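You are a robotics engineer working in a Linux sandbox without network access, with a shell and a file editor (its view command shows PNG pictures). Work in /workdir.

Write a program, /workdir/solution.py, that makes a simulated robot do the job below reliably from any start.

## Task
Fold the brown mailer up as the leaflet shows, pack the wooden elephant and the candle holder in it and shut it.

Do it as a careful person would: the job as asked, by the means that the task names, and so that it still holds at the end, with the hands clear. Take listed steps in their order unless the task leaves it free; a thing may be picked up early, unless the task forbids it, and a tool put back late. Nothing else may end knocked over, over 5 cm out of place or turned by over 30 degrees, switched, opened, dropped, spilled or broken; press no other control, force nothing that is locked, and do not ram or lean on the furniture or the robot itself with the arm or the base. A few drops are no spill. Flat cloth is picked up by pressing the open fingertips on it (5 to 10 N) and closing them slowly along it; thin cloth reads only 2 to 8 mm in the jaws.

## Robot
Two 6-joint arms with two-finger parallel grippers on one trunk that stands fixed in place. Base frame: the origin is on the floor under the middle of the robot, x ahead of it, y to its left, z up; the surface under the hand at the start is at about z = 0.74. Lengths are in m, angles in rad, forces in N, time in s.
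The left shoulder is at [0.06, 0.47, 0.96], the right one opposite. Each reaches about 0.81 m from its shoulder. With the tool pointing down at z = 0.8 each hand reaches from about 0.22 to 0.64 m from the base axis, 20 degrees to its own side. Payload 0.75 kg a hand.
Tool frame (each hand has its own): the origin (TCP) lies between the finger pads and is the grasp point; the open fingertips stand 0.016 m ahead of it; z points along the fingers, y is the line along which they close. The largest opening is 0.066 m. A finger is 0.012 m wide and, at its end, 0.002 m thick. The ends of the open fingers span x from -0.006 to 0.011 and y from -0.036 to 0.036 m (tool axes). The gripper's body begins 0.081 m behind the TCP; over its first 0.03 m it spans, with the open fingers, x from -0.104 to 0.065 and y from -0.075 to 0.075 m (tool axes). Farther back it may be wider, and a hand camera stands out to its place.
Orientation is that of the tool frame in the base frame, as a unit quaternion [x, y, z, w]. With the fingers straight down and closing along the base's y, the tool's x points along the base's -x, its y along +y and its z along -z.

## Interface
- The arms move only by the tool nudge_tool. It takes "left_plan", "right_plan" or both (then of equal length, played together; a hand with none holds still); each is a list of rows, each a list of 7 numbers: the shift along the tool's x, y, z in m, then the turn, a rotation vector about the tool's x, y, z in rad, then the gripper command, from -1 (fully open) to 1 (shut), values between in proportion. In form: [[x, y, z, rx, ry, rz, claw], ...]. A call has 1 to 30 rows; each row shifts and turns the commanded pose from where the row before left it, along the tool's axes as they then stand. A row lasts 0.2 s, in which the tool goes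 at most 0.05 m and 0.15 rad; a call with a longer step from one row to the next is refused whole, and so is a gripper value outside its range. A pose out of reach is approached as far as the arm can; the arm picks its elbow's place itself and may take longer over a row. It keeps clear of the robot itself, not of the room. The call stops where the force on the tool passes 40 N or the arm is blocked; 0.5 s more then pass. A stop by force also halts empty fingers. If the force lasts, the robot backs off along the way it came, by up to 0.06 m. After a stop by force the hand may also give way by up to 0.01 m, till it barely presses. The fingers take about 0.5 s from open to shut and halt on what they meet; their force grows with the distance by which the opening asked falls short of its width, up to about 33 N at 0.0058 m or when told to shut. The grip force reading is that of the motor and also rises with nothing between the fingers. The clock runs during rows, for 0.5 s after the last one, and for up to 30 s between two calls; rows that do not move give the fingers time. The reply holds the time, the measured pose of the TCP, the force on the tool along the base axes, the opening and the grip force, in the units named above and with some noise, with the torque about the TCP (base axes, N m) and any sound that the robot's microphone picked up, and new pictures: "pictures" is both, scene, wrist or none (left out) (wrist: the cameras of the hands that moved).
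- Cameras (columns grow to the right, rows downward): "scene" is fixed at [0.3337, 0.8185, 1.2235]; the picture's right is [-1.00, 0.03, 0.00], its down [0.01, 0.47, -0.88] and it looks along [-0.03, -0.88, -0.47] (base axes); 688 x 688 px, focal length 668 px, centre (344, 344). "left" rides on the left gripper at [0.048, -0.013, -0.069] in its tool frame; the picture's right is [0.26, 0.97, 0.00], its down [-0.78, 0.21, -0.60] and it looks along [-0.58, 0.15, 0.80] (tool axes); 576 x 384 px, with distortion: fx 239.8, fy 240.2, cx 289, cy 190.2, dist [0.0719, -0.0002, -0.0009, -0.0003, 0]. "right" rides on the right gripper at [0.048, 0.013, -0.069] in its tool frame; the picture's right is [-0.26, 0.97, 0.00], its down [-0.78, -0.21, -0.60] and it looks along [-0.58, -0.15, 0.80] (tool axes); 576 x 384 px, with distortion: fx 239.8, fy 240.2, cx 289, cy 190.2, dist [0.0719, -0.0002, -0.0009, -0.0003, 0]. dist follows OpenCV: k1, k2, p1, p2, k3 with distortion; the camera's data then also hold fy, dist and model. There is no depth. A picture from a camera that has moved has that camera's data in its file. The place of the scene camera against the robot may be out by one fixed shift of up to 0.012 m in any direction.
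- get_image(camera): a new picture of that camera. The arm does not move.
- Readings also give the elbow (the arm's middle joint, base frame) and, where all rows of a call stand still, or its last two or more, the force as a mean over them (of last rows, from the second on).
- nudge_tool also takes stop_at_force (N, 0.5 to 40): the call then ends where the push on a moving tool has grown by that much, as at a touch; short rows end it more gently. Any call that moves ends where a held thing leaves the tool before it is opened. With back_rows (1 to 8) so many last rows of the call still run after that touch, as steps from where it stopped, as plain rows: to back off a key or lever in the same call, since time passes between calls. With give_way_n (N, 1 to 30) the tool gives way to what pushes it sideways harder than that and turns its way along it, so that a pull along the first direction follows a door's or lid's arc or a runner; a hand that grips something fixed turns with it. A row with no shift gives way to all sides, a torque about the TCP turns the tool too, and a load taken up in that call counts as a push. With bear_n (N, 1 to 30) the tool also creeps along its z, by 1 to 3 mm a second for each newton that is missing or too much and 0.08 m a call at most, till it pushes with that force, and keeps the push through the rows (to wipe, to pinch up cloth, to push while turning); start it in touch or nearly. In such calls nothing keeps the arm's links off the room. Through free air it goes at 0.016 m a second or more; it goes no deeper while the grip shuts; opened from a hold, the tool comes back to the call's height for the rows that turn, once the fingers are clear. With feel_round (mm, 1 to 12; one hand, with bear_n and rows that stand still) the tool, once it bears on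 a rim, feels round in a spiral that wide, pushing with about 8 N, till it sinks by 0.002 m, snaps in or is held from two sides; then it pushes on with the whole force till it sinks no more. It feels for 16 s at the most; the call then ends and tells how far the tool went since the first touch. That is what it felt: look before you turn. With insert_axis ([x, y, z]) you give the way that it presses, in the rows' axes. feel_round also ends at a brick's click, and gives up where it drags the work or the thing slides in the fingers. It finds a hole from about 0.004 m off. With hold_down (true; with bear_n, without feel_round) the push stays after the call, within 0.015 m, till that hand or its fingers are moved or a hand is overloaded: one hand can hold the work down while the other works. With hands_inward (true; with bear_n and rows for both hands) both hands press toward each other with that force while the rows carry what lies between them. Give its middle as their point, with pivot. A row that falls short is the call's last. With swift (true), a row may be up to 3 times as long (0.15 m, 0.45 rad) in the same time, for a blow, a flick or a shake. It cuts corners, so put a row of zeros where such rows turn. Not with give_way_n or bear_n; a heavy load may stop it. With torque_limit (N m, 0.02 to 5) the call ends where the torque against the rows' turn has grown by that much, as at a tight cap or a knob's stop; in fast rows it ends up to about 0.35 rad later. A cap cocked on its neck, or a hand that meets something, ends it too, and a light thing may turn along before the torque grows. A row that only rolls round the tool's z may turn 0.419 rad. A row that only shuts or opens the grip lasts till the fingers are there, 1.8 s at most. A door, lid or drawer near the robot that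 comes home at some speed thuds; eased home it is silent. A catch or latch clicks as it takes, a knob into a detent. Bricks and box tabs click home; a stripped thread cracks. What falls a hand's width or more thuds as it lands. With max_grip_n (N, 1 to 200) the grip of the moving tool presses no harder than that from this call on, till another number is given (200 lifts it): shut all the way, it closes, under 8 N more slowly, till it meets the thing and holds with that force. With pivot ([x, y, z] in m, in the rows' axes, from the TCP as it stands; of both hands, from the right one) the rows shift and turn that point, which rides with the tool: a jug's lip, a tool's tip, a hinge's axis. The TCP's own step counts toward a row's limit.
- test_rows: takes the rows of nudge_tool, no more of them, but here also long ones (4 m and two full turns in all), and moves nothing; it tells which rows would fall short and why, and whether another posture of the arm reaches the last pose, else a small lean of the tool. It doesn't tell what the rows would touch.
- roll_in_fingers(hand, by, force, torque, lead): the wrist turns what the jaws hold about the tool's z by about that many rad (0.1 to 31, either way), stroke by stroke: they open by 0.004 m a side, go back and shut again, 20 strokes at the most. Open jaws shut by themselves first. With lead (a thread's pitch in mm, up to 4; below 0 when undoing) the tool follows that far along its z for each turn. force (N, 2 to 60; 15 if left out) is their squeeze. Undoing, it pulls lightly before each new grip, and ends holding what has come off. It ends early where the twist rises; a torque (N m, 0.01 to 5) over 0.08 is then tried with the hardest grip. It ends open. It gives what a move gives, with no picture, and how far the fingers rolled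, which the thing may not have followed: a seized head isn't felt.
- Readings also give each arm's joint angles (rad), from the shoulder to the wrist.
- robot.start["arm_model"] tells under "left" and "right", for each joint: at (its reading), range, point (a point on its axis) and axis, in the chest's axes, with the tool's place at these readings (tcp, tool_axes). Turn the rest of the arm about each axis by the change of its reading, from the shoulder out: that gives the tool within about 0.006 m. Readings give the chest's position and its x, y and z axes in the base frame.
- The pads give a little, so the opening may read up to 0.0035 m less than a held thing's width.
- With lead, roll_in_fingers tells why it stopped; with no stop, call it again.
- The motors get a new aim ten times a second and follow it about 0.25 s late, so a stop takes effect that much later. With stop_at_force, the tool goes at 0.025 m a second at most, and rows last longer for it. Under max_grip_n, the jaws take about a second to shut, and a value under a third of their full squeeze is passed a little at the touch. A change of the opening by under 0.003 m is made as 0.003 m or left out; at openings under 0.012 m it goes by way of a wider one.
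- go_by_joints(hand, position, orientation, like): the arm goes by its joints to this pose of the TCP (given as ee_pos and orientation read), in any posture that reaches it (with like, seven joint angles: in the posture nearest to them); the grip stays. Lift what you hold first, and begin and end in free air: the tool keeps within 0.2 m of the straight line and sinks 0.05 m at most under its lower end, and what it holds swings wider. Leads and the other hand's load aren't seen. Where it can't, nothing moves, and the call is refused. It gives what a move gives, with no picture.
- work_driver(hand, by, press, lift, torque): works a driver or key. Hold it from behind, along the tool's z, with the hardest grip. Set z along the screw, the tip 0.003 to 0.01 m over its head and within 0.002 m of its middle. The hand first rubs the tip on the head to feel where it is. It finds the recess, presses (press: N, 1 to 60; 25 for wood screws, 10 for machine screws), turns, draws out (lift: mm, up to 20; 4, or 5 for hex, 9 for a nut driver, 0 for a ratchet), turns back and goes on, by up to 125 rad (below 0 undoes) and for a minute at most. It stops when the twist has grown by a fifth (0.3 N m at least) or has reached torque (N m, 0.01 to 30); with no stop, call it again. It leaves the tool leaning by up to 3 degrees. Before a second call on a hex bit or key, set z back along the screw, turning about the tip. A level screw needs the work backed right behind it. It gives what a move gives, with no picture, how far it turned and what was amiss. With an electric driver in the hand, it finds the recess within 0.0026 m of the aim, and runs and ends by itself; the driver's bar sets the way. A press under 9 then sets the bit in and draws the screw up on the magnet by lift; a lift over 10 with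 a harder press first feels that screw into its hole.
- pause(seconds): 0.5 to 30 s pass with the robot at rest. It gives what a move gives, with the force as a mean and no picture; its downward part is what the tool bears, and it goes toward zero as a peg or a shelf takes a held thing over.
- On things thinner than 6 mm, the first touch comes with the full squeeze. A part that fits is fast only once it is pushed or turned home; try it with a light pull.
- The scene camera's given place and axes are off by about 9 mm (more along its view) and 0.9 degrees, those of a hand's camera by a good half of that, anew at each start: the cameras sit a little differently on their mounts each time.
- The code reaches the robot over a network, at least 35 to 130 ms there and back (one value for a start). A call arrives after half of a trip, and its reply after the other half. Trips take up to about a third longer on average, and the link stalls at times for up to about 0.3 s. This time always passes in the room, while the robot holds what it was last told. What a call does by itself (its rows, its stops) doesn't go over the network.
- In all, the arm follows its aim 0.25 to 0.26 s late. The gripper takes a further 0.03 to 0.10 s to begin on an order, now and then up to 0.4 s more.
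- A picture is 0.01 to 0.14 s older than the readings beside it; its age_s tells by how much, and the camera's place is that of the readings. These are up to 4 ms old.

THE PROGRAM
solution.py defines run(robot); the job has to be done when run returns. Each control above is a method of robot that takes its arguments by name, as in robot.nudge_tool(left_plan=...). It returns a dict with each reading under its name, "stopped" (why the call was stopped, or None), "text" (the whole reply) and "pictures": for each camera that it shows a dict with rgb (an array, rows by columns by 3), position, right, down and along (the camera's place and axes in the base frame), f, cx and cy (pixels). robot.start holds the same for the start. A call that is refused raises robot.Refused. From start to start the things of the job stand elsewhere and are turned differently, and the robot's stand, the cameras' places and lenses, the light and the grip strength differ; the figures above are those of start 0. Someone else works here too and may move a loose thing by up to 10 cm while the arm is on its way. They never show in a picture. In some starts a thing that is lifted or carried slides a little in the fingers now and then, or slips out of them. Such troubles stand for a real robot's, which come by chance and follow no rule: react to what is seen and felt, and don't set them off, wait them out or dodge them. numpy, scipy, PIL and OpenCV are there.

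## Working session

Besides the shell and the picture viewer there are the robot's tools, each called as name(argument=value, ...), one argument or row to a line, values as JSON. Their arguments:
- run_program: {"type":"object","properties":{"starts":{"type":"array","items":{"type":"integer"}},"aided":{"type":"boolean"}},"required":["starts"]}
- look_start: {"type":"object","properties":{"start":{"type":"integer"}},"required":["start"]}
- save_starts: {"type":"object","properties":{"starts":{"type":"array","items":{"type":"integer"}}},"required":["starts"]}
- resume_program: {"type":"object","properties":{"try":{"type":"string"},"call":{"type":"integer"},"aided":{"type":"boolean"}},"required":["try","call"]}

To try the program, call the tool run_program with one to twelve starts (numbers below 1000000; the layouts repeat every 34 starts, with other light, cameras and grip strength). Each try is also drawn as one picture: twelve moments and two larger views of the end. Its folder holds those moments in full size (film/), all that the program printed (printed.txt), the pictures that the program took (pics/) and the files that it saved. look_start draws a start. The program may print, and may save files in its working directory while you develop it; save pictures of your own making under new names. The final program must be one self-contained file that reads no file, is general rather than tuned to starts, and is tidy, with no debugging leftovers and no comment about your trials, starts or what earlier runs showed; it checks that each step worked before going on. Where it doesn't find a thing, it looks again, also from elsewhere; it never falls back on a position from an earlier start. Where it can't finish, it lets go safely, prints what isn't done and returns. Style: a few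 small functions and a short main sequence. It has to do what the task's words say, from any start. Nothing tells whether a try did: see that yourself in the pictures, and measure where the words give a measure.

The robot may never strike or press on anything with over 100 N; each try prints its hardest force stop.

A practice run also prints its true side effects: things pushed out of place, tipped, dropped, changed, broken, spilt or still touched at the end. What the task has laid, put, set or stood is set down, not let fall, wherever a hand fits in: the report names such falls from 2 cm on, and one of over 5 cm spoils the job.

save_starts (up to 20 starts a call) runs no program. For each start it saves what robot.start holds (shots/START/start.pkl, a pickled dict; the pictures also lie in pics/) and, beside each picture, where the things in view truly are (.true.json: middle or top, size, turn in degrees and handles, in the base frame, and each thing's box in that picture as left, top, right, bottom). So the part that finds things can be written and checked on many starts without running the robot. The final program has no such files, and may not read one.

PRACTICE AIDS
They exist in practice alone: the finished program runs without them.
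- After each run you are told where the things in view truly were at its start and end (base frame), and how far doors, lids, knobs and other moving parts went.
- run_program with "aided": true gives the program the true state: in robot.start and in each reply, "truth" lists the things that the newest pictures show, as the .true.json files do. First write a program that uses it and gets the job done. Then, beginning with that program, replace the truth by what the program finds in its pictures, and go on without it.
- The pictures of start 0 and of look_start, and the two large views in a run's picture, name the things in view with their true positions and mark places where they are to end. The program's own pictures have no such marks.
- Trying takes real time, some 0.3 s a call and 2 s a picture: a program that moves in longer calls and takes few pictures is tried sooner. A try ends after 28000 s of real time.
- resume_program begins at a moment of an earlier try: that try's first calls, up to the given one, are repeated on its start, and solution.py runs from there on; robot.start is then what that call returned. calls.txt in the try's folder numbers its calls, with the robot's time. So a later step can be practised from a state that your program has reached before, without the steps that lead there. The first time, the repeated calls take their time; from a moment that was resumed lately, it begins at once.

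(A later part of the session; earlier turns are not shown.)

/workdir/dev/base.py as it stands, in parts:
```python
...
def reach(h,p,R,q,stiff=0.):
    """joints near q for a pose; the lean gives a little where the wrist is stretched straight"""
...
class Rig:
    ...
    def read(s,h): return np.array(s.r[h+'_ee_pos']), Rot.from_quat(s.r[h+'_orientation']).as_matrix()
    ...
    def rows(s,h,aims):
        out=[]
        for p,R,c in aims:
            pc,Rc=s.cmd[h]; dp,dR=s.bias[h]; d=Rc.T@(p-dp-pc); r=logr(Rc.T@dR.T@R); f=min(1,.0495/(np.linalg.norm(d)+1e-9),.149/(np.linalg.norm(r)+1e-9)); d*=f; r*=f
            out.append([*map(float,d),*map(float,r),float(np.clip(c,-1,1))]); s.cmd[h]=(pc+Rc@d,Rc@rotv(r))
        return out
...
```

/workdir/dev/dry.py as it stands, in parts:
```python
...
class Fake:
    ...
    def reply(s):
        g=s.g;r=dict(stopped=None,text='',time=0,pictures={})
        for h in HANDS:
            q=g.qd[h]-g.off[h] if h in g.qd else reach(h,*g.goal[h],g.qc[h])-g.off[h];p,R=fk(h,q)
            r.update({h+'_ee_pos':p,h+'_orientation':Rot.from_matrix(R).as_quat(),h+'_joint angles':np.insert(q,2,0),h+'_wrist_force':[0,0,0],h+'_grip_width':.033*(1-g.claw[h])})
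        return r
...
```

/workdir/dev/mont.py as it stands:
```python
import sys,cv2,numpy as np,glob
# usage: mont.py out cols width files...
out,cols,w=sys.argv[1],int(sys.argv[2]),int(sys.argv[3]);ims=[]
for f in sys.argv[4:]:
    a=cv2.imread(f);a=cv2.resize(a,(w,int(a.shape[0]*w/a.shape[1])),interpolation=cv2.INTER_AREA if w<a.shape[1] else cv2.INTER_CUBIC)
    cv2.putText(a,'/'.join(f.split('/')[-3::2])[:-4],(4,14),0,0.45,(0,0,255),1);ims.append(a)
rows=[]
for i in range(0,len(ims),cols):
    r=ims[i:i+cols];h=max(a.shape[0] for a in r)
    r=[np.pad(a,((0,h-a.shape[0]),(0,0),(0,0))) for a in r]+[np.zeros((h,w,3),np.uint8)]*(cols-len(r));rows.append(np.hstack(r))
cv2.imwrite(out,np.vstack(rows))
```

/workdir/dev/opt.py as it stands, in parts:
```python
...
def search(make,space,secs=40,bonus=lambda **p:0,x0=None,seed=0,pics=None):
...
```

View /workdir/runs/066_start5/film.png

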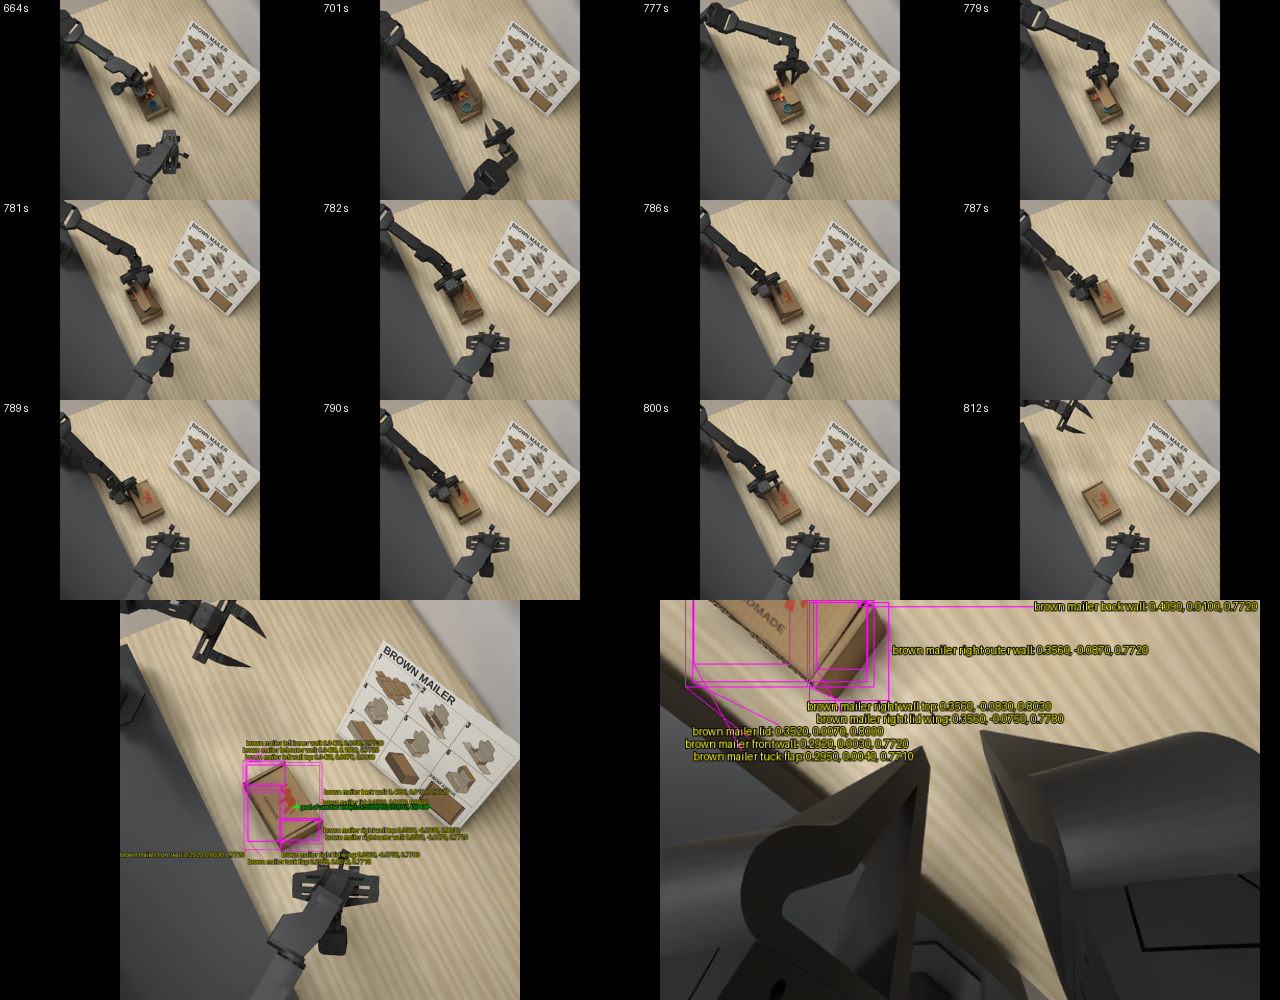

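```bash
cd /workdir; python - <<'E'
import pickle,numpy as np
np.set_printoptions(precision=2,suppress=True)
for i in range(40):
    c=pickle.load(open(f'shots/{i}/start.pkl','rb'))['pictures']['scene'];p=np.array(c['position']);a=np.array(c['along'])
    print(i,p,'el %.0f'%np.degrees(np.arcsin(-a[2])),'f %.0f'%c['f'],'mm/px %.2f'%(np.linalg.norm(p-[.35,0,.74])/c['f']*1000),end=' | ' if i%2==0 else '\n')
E
ls shots/3 shots/3/pics; python dev/mont.py pics/a.png 8 240 $(for i in $(seq 0 39); do ls shots/$i/pics/*scene.png; done)
```

```text
0 [0.33 0.82 1.22] el 28 f 668 mm/px 1.42 | 1 [0.04 0.73 1.26] el 30 f 681 mm/px 1.39
2 [0.2  1.28 1.35] el 24 f 945 mm/px 1.51 | 3 [0.07 0.74 1.22] el 27 f 684 mm/px 1.35
4 [0.1  0.87 1.12] el 20 f 683 mm/px 1.44 | 5 [ 0.18 -0.46  2.07] el 69 f 945 mm/px 1.50
6 [0.04 0.83 1.25] el 29 f 700 mm/px 1.46 | 7 [0.07 0.73 1.21] el 28 f 728 mm/px 1.26
8 [0.26 0.94 1.08] el 16 f 718 mm/px 1.40 | 9 [0.12 0.82 1.15] el 22 f 858 mm/px 1.11
10 [0.15 0.76 1.07] el 15 f 642 mm/px 1.32 | 11 [0.12 0.76 1.18] el 23 f 780 mm/px 1.17
12 [0.14 0.05 1.79] el 79 f 576 mm/px 1.85 | 13 [0.23 0.86 1.22] el 27 f 680 mm/px 1.46
14 [ 0.15 -0.14  1.68] el 72 f 675 mm/px 1.44 | 15 [0.21 0.72 1.23] el 30 f 612 mm/px 1.44
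16 [0.1  0.73 1.25] el 31 f 622 mm/px 1.49 | 17 [0.16 0.76 1.14] el 21 f 882 mm/px 0.99
18 [0.05 0.82 1.19] el 25 f 869 mm/px 1.13 | 19 [0.09 0.76 1.14] el 21 f 930 mm/px 0.97
20 [0.08 0.75 1.22] el 29 f 703 mm/px 1.32 | 21 [0.17 0.73 1.13] el 20 f 610 mm/px 1.38
22 [0.36 0.94 1.08] el 16 f 589 mm/px 1.71 | 23 [0.22 0.85 1.15] el 22 f 662 mm/px 1.44
24 [0.28 0.77 1.08] el 17 f 670 mm/px 1.27 | 25 [0.37 0.92 1.07] el 16 f 595 mm/px 1.65
26 [0.35 0.95 1.07] el 15 f 586 mm/px 1.71 | 27 [0.19 0.96 1.14] el 20 f 701 mm/px 1.50
28 [0.3  0.87 1.05] el 15 f 628 mm/px 1.48 | 29 [0.15 0.76 1.13] el 21 f 688 mm/px 1.27
30 [0.3  0.91 1.23] el 27 f 664 mm/px 1.57 | 31 [ 0.08 -0.11  1.74] el 74 f 696 mm/px 1.50
32 [0.23 0.76 1.23] el 29 f 637 mm/px 1.43 | 33 [0.39 0.93 1.08] el 16 f 714 mm/px 1.40
34 [0.08 0.77 1.25] el 32 f 674 mm/px 1.44 | 35 [0.1  0.78 1.18] el 24 f 882 mm/px 1.06
36 [0.36 0.99 1.11] el 18 f 725 mm/px 1.46 | 37 [-0.02 -0.12  2.04] el 71 f 853 mm/px 1.59
38 [0.04 0.81 1.24] el 28 f 654 mm/px 1.53 | 39 [ 0.04 -0.08  1.74] el 68 f 646 mm/px 1.62
shots/3:
pics
start.pkl

shots/3/pics:
000_left.json
000_left.png
000_left.true.json
000_right.json
000_right.png
000_right.true.json
000_scene.json
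000_scene.png
000_scene.true.json
```

View /workdir/pics/a.png

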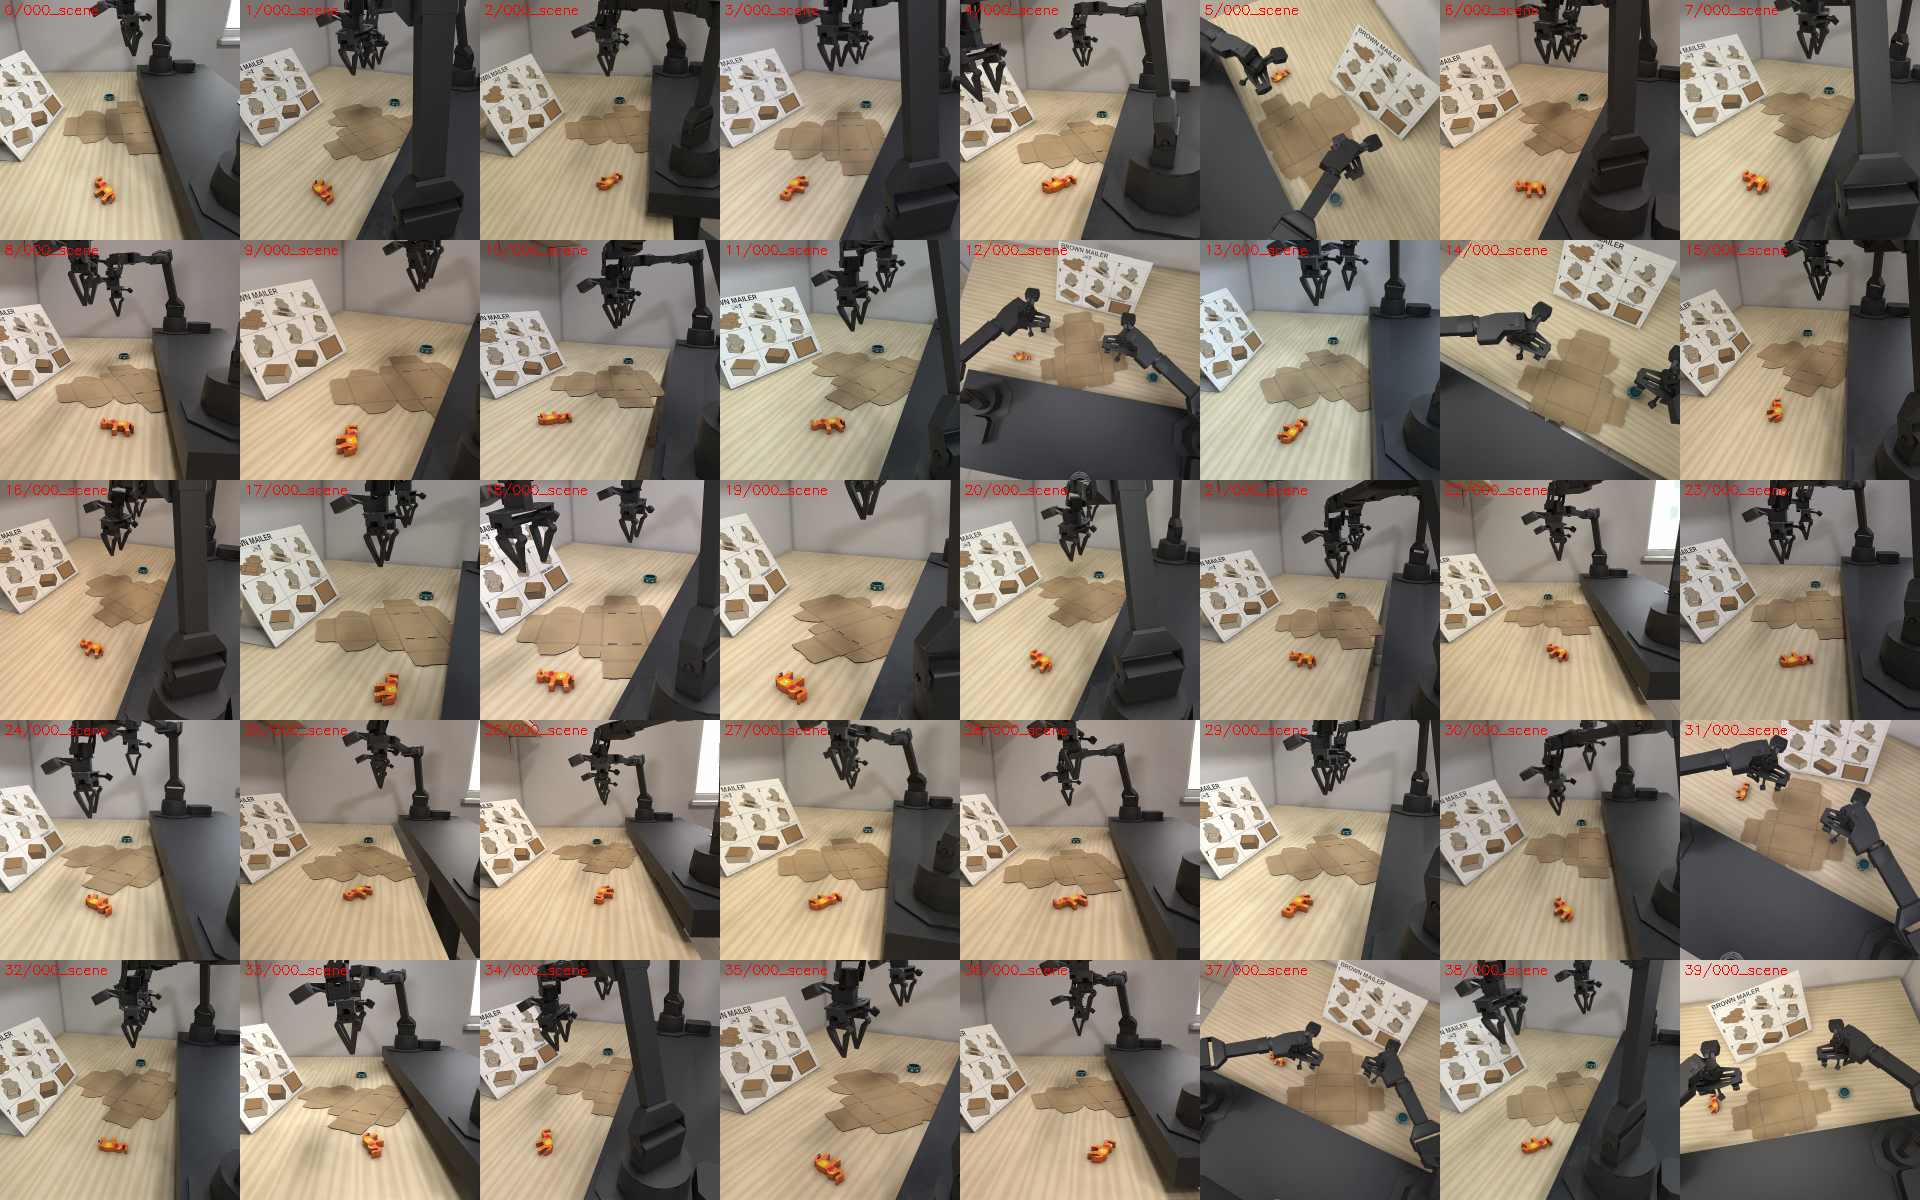

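```bash
cd /workdir; ls runs/006_start5/pics | grep png | tr '\n' ' '; python dev/mont.py pics/a.png 3 576 $(ls runs/006_start5/pics/*left.png | head -6); cat dev/vis0.py | cut -c1-200
```

```text
000_left.png 000_right.png 000_scene.png 001_scene.png 002_left.png 003_left.png 005_left.png 006_left.png 008_left.png 010_left.png 012_left.png 015_right.png 016_right.png 018_right.png 019_right.png 021_right.png 023_right.png 025_right.png 041_left.png 041_scene.png 046_left.png 046_scene.png 049_left.png 049_scene.png 052_left.png 052_scene.png import sys;sys.path.insert(0,'/workdir/dev')
from core import *
import json,glob
from scipy.ndimage import map_coordinates
from scipy.optimize import least_squares
HALF=np.array([(-120,11),(-120,90),(-118.5,92),(-116,120),(-101,144),(-62,144),(-60,146),(-60,154.3),(-57,161),(-53,220.5),(53,220.5),(57,161),(60,154.3),(60,146),(62,144),(101,144),(116,120),(118.5,9
def samples(half=HALF,gap=0.005):
    P=[];N=[];I=[]
    for s in(1,-1):
        h=half*[1,s]
        for i,(a,b) in enumerate(zip(h[:-1],h[1:])):
            L=np.linalg.norm(b-a)
            if L<0.012: continue
            d=(b-a)/L
            for t in np.arange(0.003,L-0.002,gap): P.append(a+d*t);N.append(np.array([-d[1],d[0]])*s);I.append(i)
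    return np.c_[P,np.zeros(len(P))],np.c_[N,np.zeros(len(P))],np.array(I)
def project(cam,C,Rc,X):
    x=(X-C)@Rc; z=np.maximum(x[:,2],1e-3); a,b=x[:,0]/z,x[:,1]/z
    if 'dist' in cam:
        k1,k2,p1,p2,k3=cam['dist']; r=np.minimum(a*a+b*b,9); g=1+k1*r+k2*r*r+k3*r**3
        a,b=a*g+2*p1*a*b+p2*(r+2*a*a),b*g+p1*(r+2*b*b)+2*p2*a*b
    return np.c_[cam['cx']-.5+cam['f']*a,cam['cy']-.5+cam.get('fy',cam['f'])*b]
def campose(cam): return np.array(cam['position']),Rot.from_matrix(np.column_stack([cam['right'],cam['down'],cam['along']])).as_matrix()
def fit(cam,c,yaw,draw=None,start=None):
    rgb=cam['rgb'].astype('f'); L=np.log(rgb[...,2]+rgb[...,1]*.3+10); dark=cv2.morphologyEx((rgb.max(2)<0.42*np.percentile(rgb.max(2),70)).astype('u1'),cv2.MORPH_OPEN,np.ones((7,7)))
    bad=cv2.dilate(dark,np.ones((9,9)))
    P,N,I=samples(); P=P@rz(yaw).T+[c[0],c[1],0.743]; N=N@rz(yaw).T
    C0,R0=campose(cam); P[:,2]-=0.003*(((C0-P)*N).sum(1)>0)
    pose=lambda x:(C0+x[:3],Rot.from_rotvec(x[3:]).as_matrix()@R0)
    # coarse: shift search
    G=cv2.GaussianBlur(L,(0,0),3);gx=cv2.Sobel(G,-1,1,0)/8*(1-bad);gy=cv2.Sobel(G,-1,0,1)/8*(1-bad)
    def score(x):
        C,R=pose(x);a=project(cam,C,R,P);n=project(cam,C,R,P+N*.001)-a;n/=np.linalg.norm(n,axis=1)[:,None]+1e-9
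        v=map_coordinates(gx,a.T[::-1],order=0)*n[:,0]+map_coordinates(gy,a.T[::-1],order=0)*n[:,1];return np.clip(v,-.03,.03).sum()
    rng=np.random.default_rng(0);x=np.zeros(6) if start is None else start;best=score(x)
    for sc in[1]*1200+[.4]*400+[.15]*200:
        y=x*(sc<1)+rng.normal(size=6)*sc*[.005,.005,.005,.035,.035,.025];v=score(y)
        if v>best:x,best=y,v
    for W,sig in((10,1.5),(6,1.2),(4,1),(3,.8),(2.5,.8)):
        G=cv2.GaussianBlur(L,(0,0),sig)
        C,R=pose(x);a=project(cam,C,R,P);t=project(cam,C,R,P+np.cross(UP,N)*.001)-a;n=np.c_[t[:,1],-t[:,0]];n/=np.linalg.norm(n,axis=1)[:,None]+1e-9
        n*=np.sign(((project(cam,C,R,P+N*.001)-a)*n).sum(1))[:,None]
        ts=np.arange(-W-1,W+1.01,.25);S=a[:,None]+ts[None,:,None]*n[:,None];co=[S[...,1],S[...,0]]
        v=map_coordinates(G,co,order=1,mode='nearest');d=v[:,8:]-v[:,:-8];k=d.argmax(1)
        ok=(map_coordinates(bad,co,order=0,cval=1).max(1)==0)&(d.max(1)>.06)&(k>0)&(k<d.shape[1]-1)&(((P-C)@R)[:,2]>.03)
        e=a+ts[k+4][:,None]*n
        f=lambda x:np.r_[((project(cam,*pose(x),P[ok])-e[ok])*n[ok]).sum(1),x[:3]/.03,x[3:]/.2]
        r=least_squares(f,x,loss='cauchy',f_scale=max(.4,W/6),x_scale=[.001]*3+[.005]*3);x=r.x
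    if draw is not None:
        im=cv2.resize(cam['rgb'][...,::-1],None,fx=2,fy=2)
        for p,o in zip(project(cam,*pose(x),P),ok): cv2.circle(im,tuple(np.clip(p*2+.5,-9,3000).round().astype(int)),1,(0,255,0) if o else (0,0,255),-1)
        draw.append(im)
    # residual in mm along N
    C,R=pose(x);a=project(cam,C,R,P);sc=((project(cam,C,R,P+N*.001)-a)*n).sum(1)
    return pose(x),ok.sum(),np.median(np.abs(r.fun[:-6])),(I[ok],(((e-a)*n).sum(1)/sc)[ok],sc[ok])
def loadrun(d):
    log=pickle.load(open(d+'/log.pkl','rb'));F={}
    for f in glob.glob(d+'/pics/*.json'):
        if f.endswith('true.json'):continue
        j=json.load(open(f));F.setdefault(f.split('_')[-1][:-5],[]).append((f,j))
    for k in F:F[k].sort()
    used={k:1 for k in F}
    for r in log:
        for k,c in r['pictures'].items():
            c['file']=F[k][used[k]][0][:-5]+'.png';used[k]+=1;c['rgb']=cv2.imread(c['file'])[...,::-1].copy()
    return log
if __name__=='__main__':
    from geo import boxframe
    out={};res=[]
    for d in sys.argv[1:]:
        log=loadrun(d);T={t['name']:t for r in log for t in r['truth']};c,yaw=boxframe(T);dr=[]
        for r in log:
            for h in HANDS:
                if h not in r['pictures']:continue
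                cam=r['pictures'][h];(C,R),n,m,rs=fit(cam,c,yaw,dr);C0,R0=campose(cam);dR=R@R0.T
                p=np.array(r[h+'_ee_pos']);pt=C+dR@(p-C0);Rt=Rot.from_quat(r[h+'_orientation']).as_matrix()
                if d==sys.argv[1]:print(r['n'],h[0],n,'%.2f'%m,'dp',((pt-p)*1000).round(1),'dr',np.degrees(Rot.from_matrix(dR).as_rotvec()).round(1),'tool',(Rt.T@(pt-p)*1000).round(1),np.degrees(Rt.T@
                out.setdefault((d,h),[]).append(dict(n=r['n'],q=np.delete(r[h+'_joint angles'],2),p=p,R=Rt,C0=C0,R0=R0,C=C,Rc=R,cnt=n,med=m,cmd=r['cmd'][h],F=r[h+'_wrist_force'],M=r[h+'_ft_torque']))
                if m<.35:res.append(np.c_[rs])
    pickle.dump(out,open('/workdir/dev/cal.pkl','wb'))
    res=np.vstack(res);res=res[res[:,2]>.5]
    print([(int(i),round(float(np.median(res[res[:,0]==i,1])),1)) for i in np.unique(res[:,0])])
    cv2.imwrite('pics/a.png',cv2.resize(np.vstack([np.hstack(dr[0:2]),np.hstack(dr[13:15])]),None,fx=.7,fy=.7,interpolation=cv2.INTER_AREA))
```

View /workdir/pics/a.png

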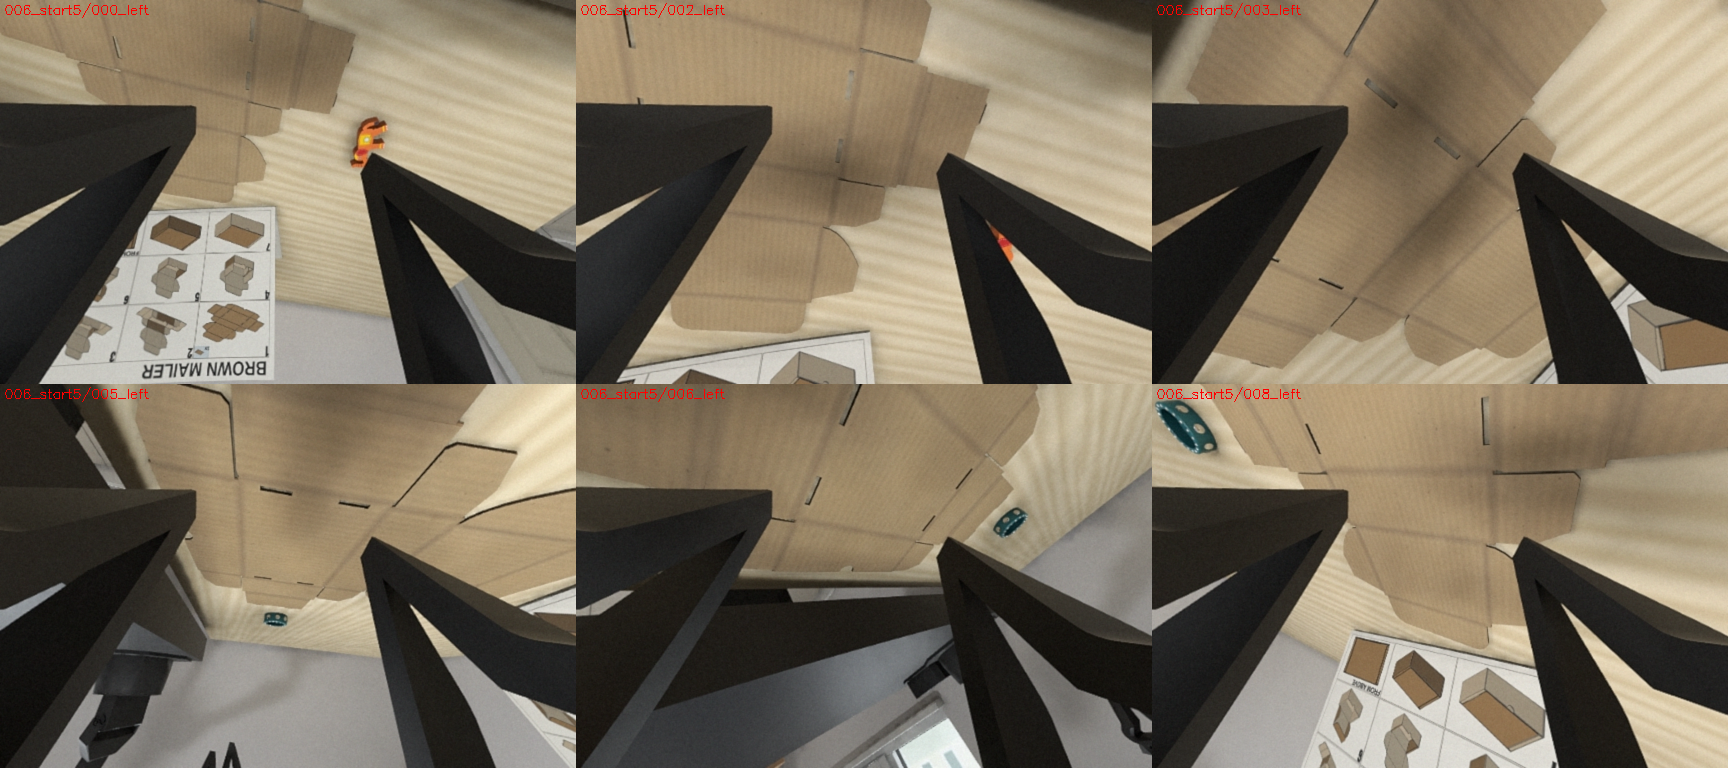

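```bash
mkdir -p /workdir/src; cd /workdir; cat > src/a_rig.py <<'E'
"""Fold the mailer, pack the elephant and the candle holder, and shut it.

Places on the mailer are in its own frame, in mm: the origin lies under the middle of its floor, u points to the
lid, v to the left, w up. Hinge angles are in degrees from flat. A side is 1 (left) or -1 (right); every move is
written for the left hand and mirrored for the right.
"""
import re
from collections import namedtuple
from contextlib import contextmanager

import cv2
import numpy as np
from scipy.ndimage import map_coordinates
from scipy.optimize import least_squares
from scipy.spatial.transform import Rotation

LEFT, RIGHT = 1, -1
NAME = {LEFT: 'left', RIGHT: 'right'}
TABLE = 0.74
UP = np.array([0, 0, 1.])
OPEN = 66
rad = np.radians


class Blocked(Exception):
    """A move was stopped, or lies out of reach."""


class Unfinished(Exception):
    """A step of the job has failed for good."""


# ---------------------------------------------------------------- geometry

def cos(degrees):
    return np.cos(rad(degrees))


def sin(degrees):
    return np.sin(rad(degrees))


def ry(a):
    c, s = np.cos(a), np.sin(a)
    return np.array([[c, 0, s], [0, 1, 0], [-s, 0, c]])


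def rz(a):
    c, s = np.cos(a), np.sin(a)
    return np.array([[c, -s, 0], [s, c, 0], [0, 0, 1]])


def turn_by(vector):
    return cv2.Rodrigues(np.asarray(vector, float))[0]


def turn_of(R):
    return Rotation.from_matrix(R).as_rotvec()


def wrap(a):
    return (a + np.pi) % (2 * np.pi) - np.pi


def lean(heading, tilt, roll=0):
    """The tool pointing down, its tip swung by tilt toward the heading; at roll 0 the jaws close across that."""
    return rz(rad(heading)) @ ry(np.pi - rad(tilt)) @ rz(rad(roll))


# ---------------------------------------------------------------- the arms

UPPER_ARM, ELBOW_BEND, FOREARM, HAND = 0.30585, 0.196, 0.3, 0.2
JOINT_RANGE = np.array([[-3.054, 3.054], [-1.815, 1.221], [0.035, 3.106],
                        [-3.054, 3.054], [-1.832, 2.199], [-3.054, 3.054]])
JOINT_STIFFNESS = np.array([100, 265, 265, 40, 70, 25.])
PARKED = np.array([0.55, -0.3, 1.95])

Way = namedtuple('Way', 'p R gap push')  # tool place (m), tool axes, opening (mm), force to exert (N)


def shoulder(side):
    return np.array([0.06, 0.47 * side, 0.96])


def chain(side, q):
    """Tool place, tool axes, and a point and an axis of each joint."""
    turret = rz(-side * q[0])
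    elbow = shoulder(side) + turret @ ry(q[1] + ELBOW_BEND) @ UP * UPPER_ARM
    forearm = turret @ ry(q[1] + q[2])
    wrist = elbow + forearm @ UP * FOREARM
    fork = forearm @ rz(-side * q[3])
    R = fork @ ry(q[4]) @ rz(-side * q[5])
    points = [shoulder(side), shoulder(side), elbow, elbow, wrist, wrist]
    axes = [-side * UP, turret[:, 1], turret[:, 1], -side * forearm[:, 2], fork[:, 1], -side * R[:, 2]]
    return wrist + R @ UP * HAND, R, np.array(points), np.array(axes)


def tool_pose(side, q):
    return chain(side, q)[:2]


def jacobian(side, q):
    p, _, points, axes = chain(side, q)
    return np.c_[np.cross(axes, p - points), axes].T


def postures(side, p, R):
    """Both sets of joint angles for a tool pose: the wrist bent one way, and the other."""
    w = p - R[:, 2] * HAND - shoulder(side)
    c = (w @ w - UPPER_ARM ** 2 - FOREARM ** 2) / (2 * UPPER_ARM * FOREARM)
    if abs(c) > 1:
        raise Blocked('out of reach')
    bend, heading = np.arccos(c), np.arctan2(w[1], w[0])
    upper = np.arctan2(np.hypot(w[0], w[1]), w[2]) - np.arctan2(FOREARM * np.sin(bend), UPPER_ARM + FOREARM * c)
    arm = [-side * heading, upper - ELBOW_BEND, bend + ELBOW_BEND]
    M = (rz(heading) @ ry(upper + bend)).T @ R
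    a, b = -side * np.arctan2(M[1, 2], M[0, 2]), -side * np.arctan2(M[2, 1], -M[2, 0])
    pitch = np.arccos(np.clip(M[2, 2], -1, 1))
    return np.r_[arm, a, pitch, b], np.r_[arm, wrap(a + np.pi), -pitch, wrap(b + np.pi)]


def follow(side, p, R, start):
    """Joint angles for a pose, near those given; the lean gives a little where the wrist is stretched straight."""
    exact = min(postures(side, p, R), key=lambda q: np.abs(q - start).sum())
    if abs(exact[4]) > 0.3 and abs(exact[3] - start[3]) < 0.6:
        return exact
    q, weight = np.r_[exact[:3], start[3:]], np.array([50, 50, 50, 1, 1, 1.])
    for _ in range(25):
        at, axes = tool_pose(side, q)
        J = jacobian(side, q) * weight[:, None]
        A, b = J.T @ J + 1e-3 * np.eye(6), J.T @ (np.r_[p - at, turn_of(R @ axes.T)] * weight)
        stay = max(0, 0.3 - abs(q[4])) ** 2
        A[3, 3] += stay
        b[3] += stay * (start[3] - q[3])
        change = np.linalg.solve(A, b)
        size = np.abs(change).max()
        if size < 1e-5:
            break
        q = q + change * min(1, 0.4 / size)
    return q


def posture(side, way, bend=0):
    """Joint angles for a way, with the wrist bent as asked (1, -1) or else as little turned as can be."""
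    both = postures(side, way.p, way.R)
    if bend:
        return both[bend < 0]
    q = min(both, key=lambda q: abs(q[3]) + 0.7 * abs(q[5]))
    if abs(q[4]) > 0.3:
        return q
    return follow(side, way.p, way.R, np.r_[q[:3], 0, q[4] * np.cos(q[3]), wrap(q[3] + q[5])])


def joint_lead(q):
    """How far each joint's command has to lead it, against weight and friction, running down and running up."""
    _, R, _, axes = chain(RIGHT, q)
    hang = np.cross(UP, R[:, 2])
    fore = 3.7 * np.sin(q[1] + q[2])
    upper = 5.2 * np.sin(q[1] + ELBOW_BEND) + fore
    sag = np.array([0, 3.7 * upper, 1.8 * fore, 5.5 * hang @ axes[3], 5 * hang @ axes[4], 0])
    rub = np.array([2.8, 3 * abs(upper), 2.4 * abs(fore), 3.2, 3.5, 3.2])
    return (-sag - rub) / 1000, (rub - sag) / 1000


class Arm:
    """Where one arm is meant to be, and the commands that bring its soft joints there."""

    def __init__(self, side, reply):
        self.side, self.name = side, NAME[side]
        self.offset = np.zeros(6)  # true joint angles less the read ones
        self.mount = np.zeros(6)   # shift and turn of the camera on the hand
        self.gap = OPEN
        self.settle(reply)

    def read_pose(self, reply):
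        return np.array(reply[self.name + '_ee_pos']), Rotation.from_quat(reply[self.name + '_orientation']).as_matrix()

    def read_joints(self, reply):
        return follow(self.side, *self.read_pose(reply), np.delete(reply[self.name + '_joint angles'], 2))

    def rebase(self, reply):
        """After a stop, the robot counts its rows from the pose that it reads."""
        q = self.read_joints(reply)
        self.told = self.read_pose(reply)
        p, R = tool_pose(self.side, q + np.mean(joint_lead(q), 0))
        self.bias = p - self.told[0], R @ self.told[1].T

    def settle(self, reply):
        """Take the arm's present place for its aim."""
        self.rebase(reply)
        self.q = self.read_joints(reply) + self.offset
        self.lead = np.mean(joint_lead(self.q), 0)
        self.way = Way(*tool_pose(self.side, self.q), self.gap, np.zeros(3))

    def command(self, q, push):
        """The joint command that brings the arm on to q and makes it push."""
        low, high = joint_lead(q)
        run = q - self.q
        self.lead = self.lead + np.clip(np.where(run > 0, high, low) - self.lead, -8 * abs(run), 8 * abs(run))
        self.q = q
        return q - self.offset + self.lead + jacobian(self.side, q)[:3].T @ push / JOINT_STIFFNESS

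    def aim(self):
        return (*tool_pose(self.side, self.command(self.q, self.way.push)), self.gap)

    def rows_needed(self, way, step, turn):
        far, round_ = np.linalg.norm(way.p - self.way.p), np.linalg.norm(turn_of(self.way.R.T @ way.R))
        return int(np.ceil(max(1, far * 1000 / step, round_ / turn) - 1e-6))

    def aims(self, way, count):
        """The commanded poses along a straight line to the way."""
        old, aims = self.way, []
        turn = turn_of(old.R.T @ way.R)
        for t in np.arange(1, count + 1) / count:
            q = follow(self.side, old.p + t * (way.p - old.p), old.R @ turn_by(t * turn), self.q)
            if np.any(np.abs(q - self.offset - JOINT_RANGE.mean(1)) > np.ptp(JOINT_RANGE, axis=1) / 2 - 0.02):
                raise Blocked(f'a joint of the {self.name} arm is at its end')
            command = self.command(q, old.push + t * (way.push - old.push))
            aims.append((*tool_pose(self.side, command), old.gap + t * (way.gap - old.gap)))
        self.way = way
        return aims

    def row(self, p, R, gap):
        at, axes = self.told
        shift, turn = axes.T @ (p - self.bias[0] - at), turn_of(axes.T @ self.bias[1].T @ R)
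        share = min(1, 0.0495 / (np.linalg.norm(shift) + 1e-9), 0.149 / (np.linalg.norm(turn) + 1e-9))
        self.told, self.gap = (at + axes @ shift * share, axes @ turn_by(turn * share)), gap
        return [*(shift * share).tolist(), *(turn * share).tolist(), float(np.clip(1 - 2 * gap / OPEN, -1, 1))]


class Rig:
    """Both arms, and what is known of the mailer: its pose (x, y, yaw) and its hinge angles."""

    def __init__(self, robot):
        self.robot, self.reply = robot, robot.start
        self.arm = {side: Arm(side, robot.start) for side in NAME}
        self.box, self.fold, self.clicks = np.zeros(3), {}, 0

    def call(self, tool, **arguments):
        self.reply = getattr(self.robot, tool)(**arguments)
        self.clicks += sum(line.count('click') for line in re.findall('heard:.*', self.reply['text']))
        return self.reply.get('stopped') or ''

    def wait(self, seconds):
        self.call('pause', seconds=seconds)

    def opening(self, side):
        return self.reply[NAME[side] + '_grip_width'] * 1000

    def way(self, side, at, R, gap=0, finger=0, push=(0, 0, 0), tip=(2, 0, 16)):
        """The way that puts the tool's tip, or that of one finger (1, -1), at a place on the mailer."""
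        mirror = np.diag([1, side, 1])
        frame = rz(self.box[2]) @ mirror
        tcp = np.array(at, float) - R @ (np.array(tip, float) + [0, finger * gap / 2, 0])
        return Way(np.r_[self.box[:2], TABLE] + frame @ tcp / 1000, frame @ R @ mirror, gap, frame @ np.array(push, float))

    def shifted(self, side, way, by, gap=None, push=(0, 0, 0)):
        frame = rz(self.box[2]) @ np.diag([1, side, 1])
        return Way(way.p + frame @ by / 1000, way.R, way.gap if gap is None else gap, frame @ push)

    def go(self, side, *ways, **options):
        self.move({side: ways}, **options)

    def braced(self, side, *ways, **options):
        """Push along the ways while the other hand, which holds the mailer, pushes back."""
        hold = self.arm[-side].way
        back = [hold._replace(push=hold.push * UP - 0.7 * way.push * [1, 1, 0]) for way in ways]
        self.move({side: ways, -side: back}, **options)

    def move(self, ways, step=30, turn=0.1, hold=1, **options):
        """Lead each hand through its ways, at most step (mm) and turn (rad) a row, and rest for hold rows."""
        aims = {side: [] for side in ways}
        try:
            for targets in zip(*ways.values()):
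                count = max(self.arm[s].rows_needed(way, step, turn) for s, way in zip(ways, targets))
                for side, way in zip(ways, targets):
                    aims[side] += self.arm[side].aims(way, count)
        except Blocked:
            self.play({s: [self.arm[s].aim()] for s in NAME if s not in ways})
            for side in ways:
                self.arm[side].settle_unmoved(self.reply)
            raise
        self.play({side: poses + poses[-1:] * hold for side, poses in aims.items()}, **options)

    def play(self, aims, **options):
        while any(aims.values()):
            left = len(next(iter(aims.values())))
            plans = {NAME[s] + '_plan': [self.arm[s].row(*aim) for aim in poses[:30]] for s, poses in aims.items()}
            why, done = self.call('nudge_tool', **plans, **options), 30
            if 'left the tool' in why:
                done = int(re.search(r'row (\d+)', why).group(1)) - 1
                for side, arm in self.arm.items():
                    aims.setdefault(side, [arm.aim()] * left)
                    arm.rebase(self.reply)
            elif why:
                self.halt(why)
            aims = {side: poses[done:] for side, poses in aims.items()}

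    def halt(self, why):
        for arm in self.arm.values():
            arm.settle(self.reply)
        raise Blocked(why)

    def jump(self, side, q, splits=3):
        """Go by the joints, through free air."""
        arm = self.arm[side]
        before = arm.q, arm.lead
        command = arm.command(q, np.zeros(3))
        p, R = tool_pose(side, command)
        try:
            why = self.call('go_by_joints', hand=arm.name, position=p.tolist(), like=np.insert(command, 2, 0).tolist(),
                            orientation=Rotation.from_matrix(R).as_quat().tolist())
        except self.robot.Refused as refusal:
            arm.q, arm.lead = before
            if not splits:
                raise Blocked(str(refusal))
            self.jump(side, (arm.q + q) / 2, splits - 1)
            return self.jump(side, q, splits - 1)
        arm.told, arm.bias = (p, R), (np.zeros(3), np.eye(3))
        arm.way = Way(*tool_pose(side, q), arm.gap, np.zeros(3))
        if why:
            self.halt(why)

    def park(self, *sides):
        for side in sides:
            if np.abs(self.arm[side].q[:3] - PARKED).max() > 0.06:
                self.jump(side, np.r_[PARKED, self.arm[side].q[3:]])

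    def travel(self, side, way, bend=0):
        """Go to a way over the parking place, where the wrist has room to turn."""
        q = posture(side, way, bend)
        self.park(side)
        if np.abs(q[3:] - self.arm[side].q[3:]).max() > 0.3:
            self.jump(side, np.r_[PARKED, q[3:]])
        self.jump(side, q)
        self.grip(side, way.gap, hold=1)

    def grip(self, side, gap, hold=4, **options):
        if gap != self.arm[side].gap or options:
            self.go(side, self.arm[side].way._replace(gap=gap), hold=hold, **options)
E
python - <<'E'
s=open('/workdir/src/a_rig.py').read()
old=s[s.index("        aims = {side: [] for side in ways}\n        try:"):s.index("        self.play({side: poses + poses[-1:]")]
new='''        aims = {side: [] for side in ways}
        arms = {side: copy(arm) for side, arm in self.arm.items()}
        for targets in zip(*ways.values()):
            count = max(arms[side].rows_needed(way, step, turn) for side, way in zip(ways, targets))
            for side, way in zip(ways, targets):
                aims[side] += arms[side].aims(way, count)
        self.arm = arms
'''
s=s.replace(old,new).replace("from contextlib import contextmanager\n","from contextlib import contextmanager\nfrom copy import copy\n")
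open('/workdir/src/a_rig.py','w').write(s)
E
grep -h -i "reach" runs/*/printed.txt runs/*/out.txt 2>/dev/null | cut -c1-260 | grep -v RuntimeError | head -5; python - <<'E'
import pickle,glob
L=pickle.load(open(glob.glob('/workdir/runs/066*/log.pkl')[0],'rb'));print([ (r['stopped'],r['text'][:1500]) for r in L][4]); print(L[0]['truth'][:3])
E
```

```text
{'stopped': None, 'text': 'right hand would fall short: row 2 (row 2: joint 2 at its end (1 is at the shoulder); short by 0.306 m and 0.0 rad; no clear posture reaches the last pose from here)', 'right hand would fall short': 'row 2 (row 2: joint 2 at its end 
!! reach left pre 0 17 [ 0.5162 -0.1318  2.6353  1.7225  0.3498  3.066 ]
#18 pre |l e[-8 59 70] r54 F[ 1 -2  4] w66 |r e[-11 -98  64] r18 F[-4 -6  1] w22  left hand out of reach, approached as far as the arm can: row 17 (row 17: joint 6 at its end (1 is at the shoulder); short by 0.005 m and 0.052 rad) || [0.315, -0.041, 0.741] 3 t
#25 down 20 |l e[-10  70  86] r55 F[-1  2  1] w66  left hand out of reach, approached as far as the arm can: row 1 (row 1: joint 6 at its end (1 is at the shoulder); short by 0.021 m and 0.0 rad) || [0.315, -0.041, 0.741] 3 tilt 0  ?lbe,lid,lw,tk
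#26 down 10 |l e[-11  69  96] r55 F[0 1 3] w66  left hand out of reach, approached as far as the arm can: row 1 (row 1: joint 6 at its end (1 is at the shoulder); short by 0.007 m and 0.0 rad) || [0.315, -0.041, 0.741] 3 tilt 0  ?lbe,lid,lw,tk
(None, "time: 779.4\nleft_ee_pos: [0.3852, 0.0325, 0.9137]\nleft_orientation: [0.653, 0.697, -0.285, 0.08]\nleft_wrist_force: [11.4, -8.2, 1.4]\nleft_ft_torque: [0.05, 0.23, -0.02]\nleft_grip_width: 0.0486\nleft_gripper_force: 1.0\nleft_joint angles: [0.73, 0.611, 0.0, 1.274, 0.635, 1.173, -1.005]\nleft_elbow: [0.225, 0.3228, 1.1722]\nright_ee_pos: [0.3542, -0.2755, 1.0574]\nright_orientation: [0.833, 0.508, 0.216, -0.027]\nright_wrist_force: [4.0, 2.3, -0.5]\nright_ft_torque: [0.05, -0.05, -0.02]\nright_grip_width: 0.023\nright_gripper_force: 0.1\nright_joint angles: [0.557, -0.297, 0.0, 1.953, 0.058, 1.049, 2.583]\nright_elbow: [0.0342, -0.486, 1.264]\nleft joints allow a turn about the tool's z of: [1.92, -4.014]\nchest position: [-0.0001, 0.0002, 0.96]\nchest axes: [[1.0, 0.0, 0.0], [0.0, 1.0, 0.0], [0.0, 0.0, 1.0]]")
[{'name': 'brown mailer', 'centre': [0.362, 0.009, 0.741], 'size': [0.186, 0.118, 0.003], 'yaw': -90.0, 'tilt': 0, 'foot_top_z': [0.74, 0.743]}, {'name': 'wooden elephant', 'centre': [0.36, 0.05, 0.751], 'size': [0.086, 0.052, 0.017], 'yaw': -1.0, 'tilt': 0, 'foot_top_z': [0.743, 0.76]}, {'name': 'brown mailer inside', 'top': [0.366, 0.009, 0.743], 'size': [0.142, 0.091], 'yaw': -90.0}]
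```

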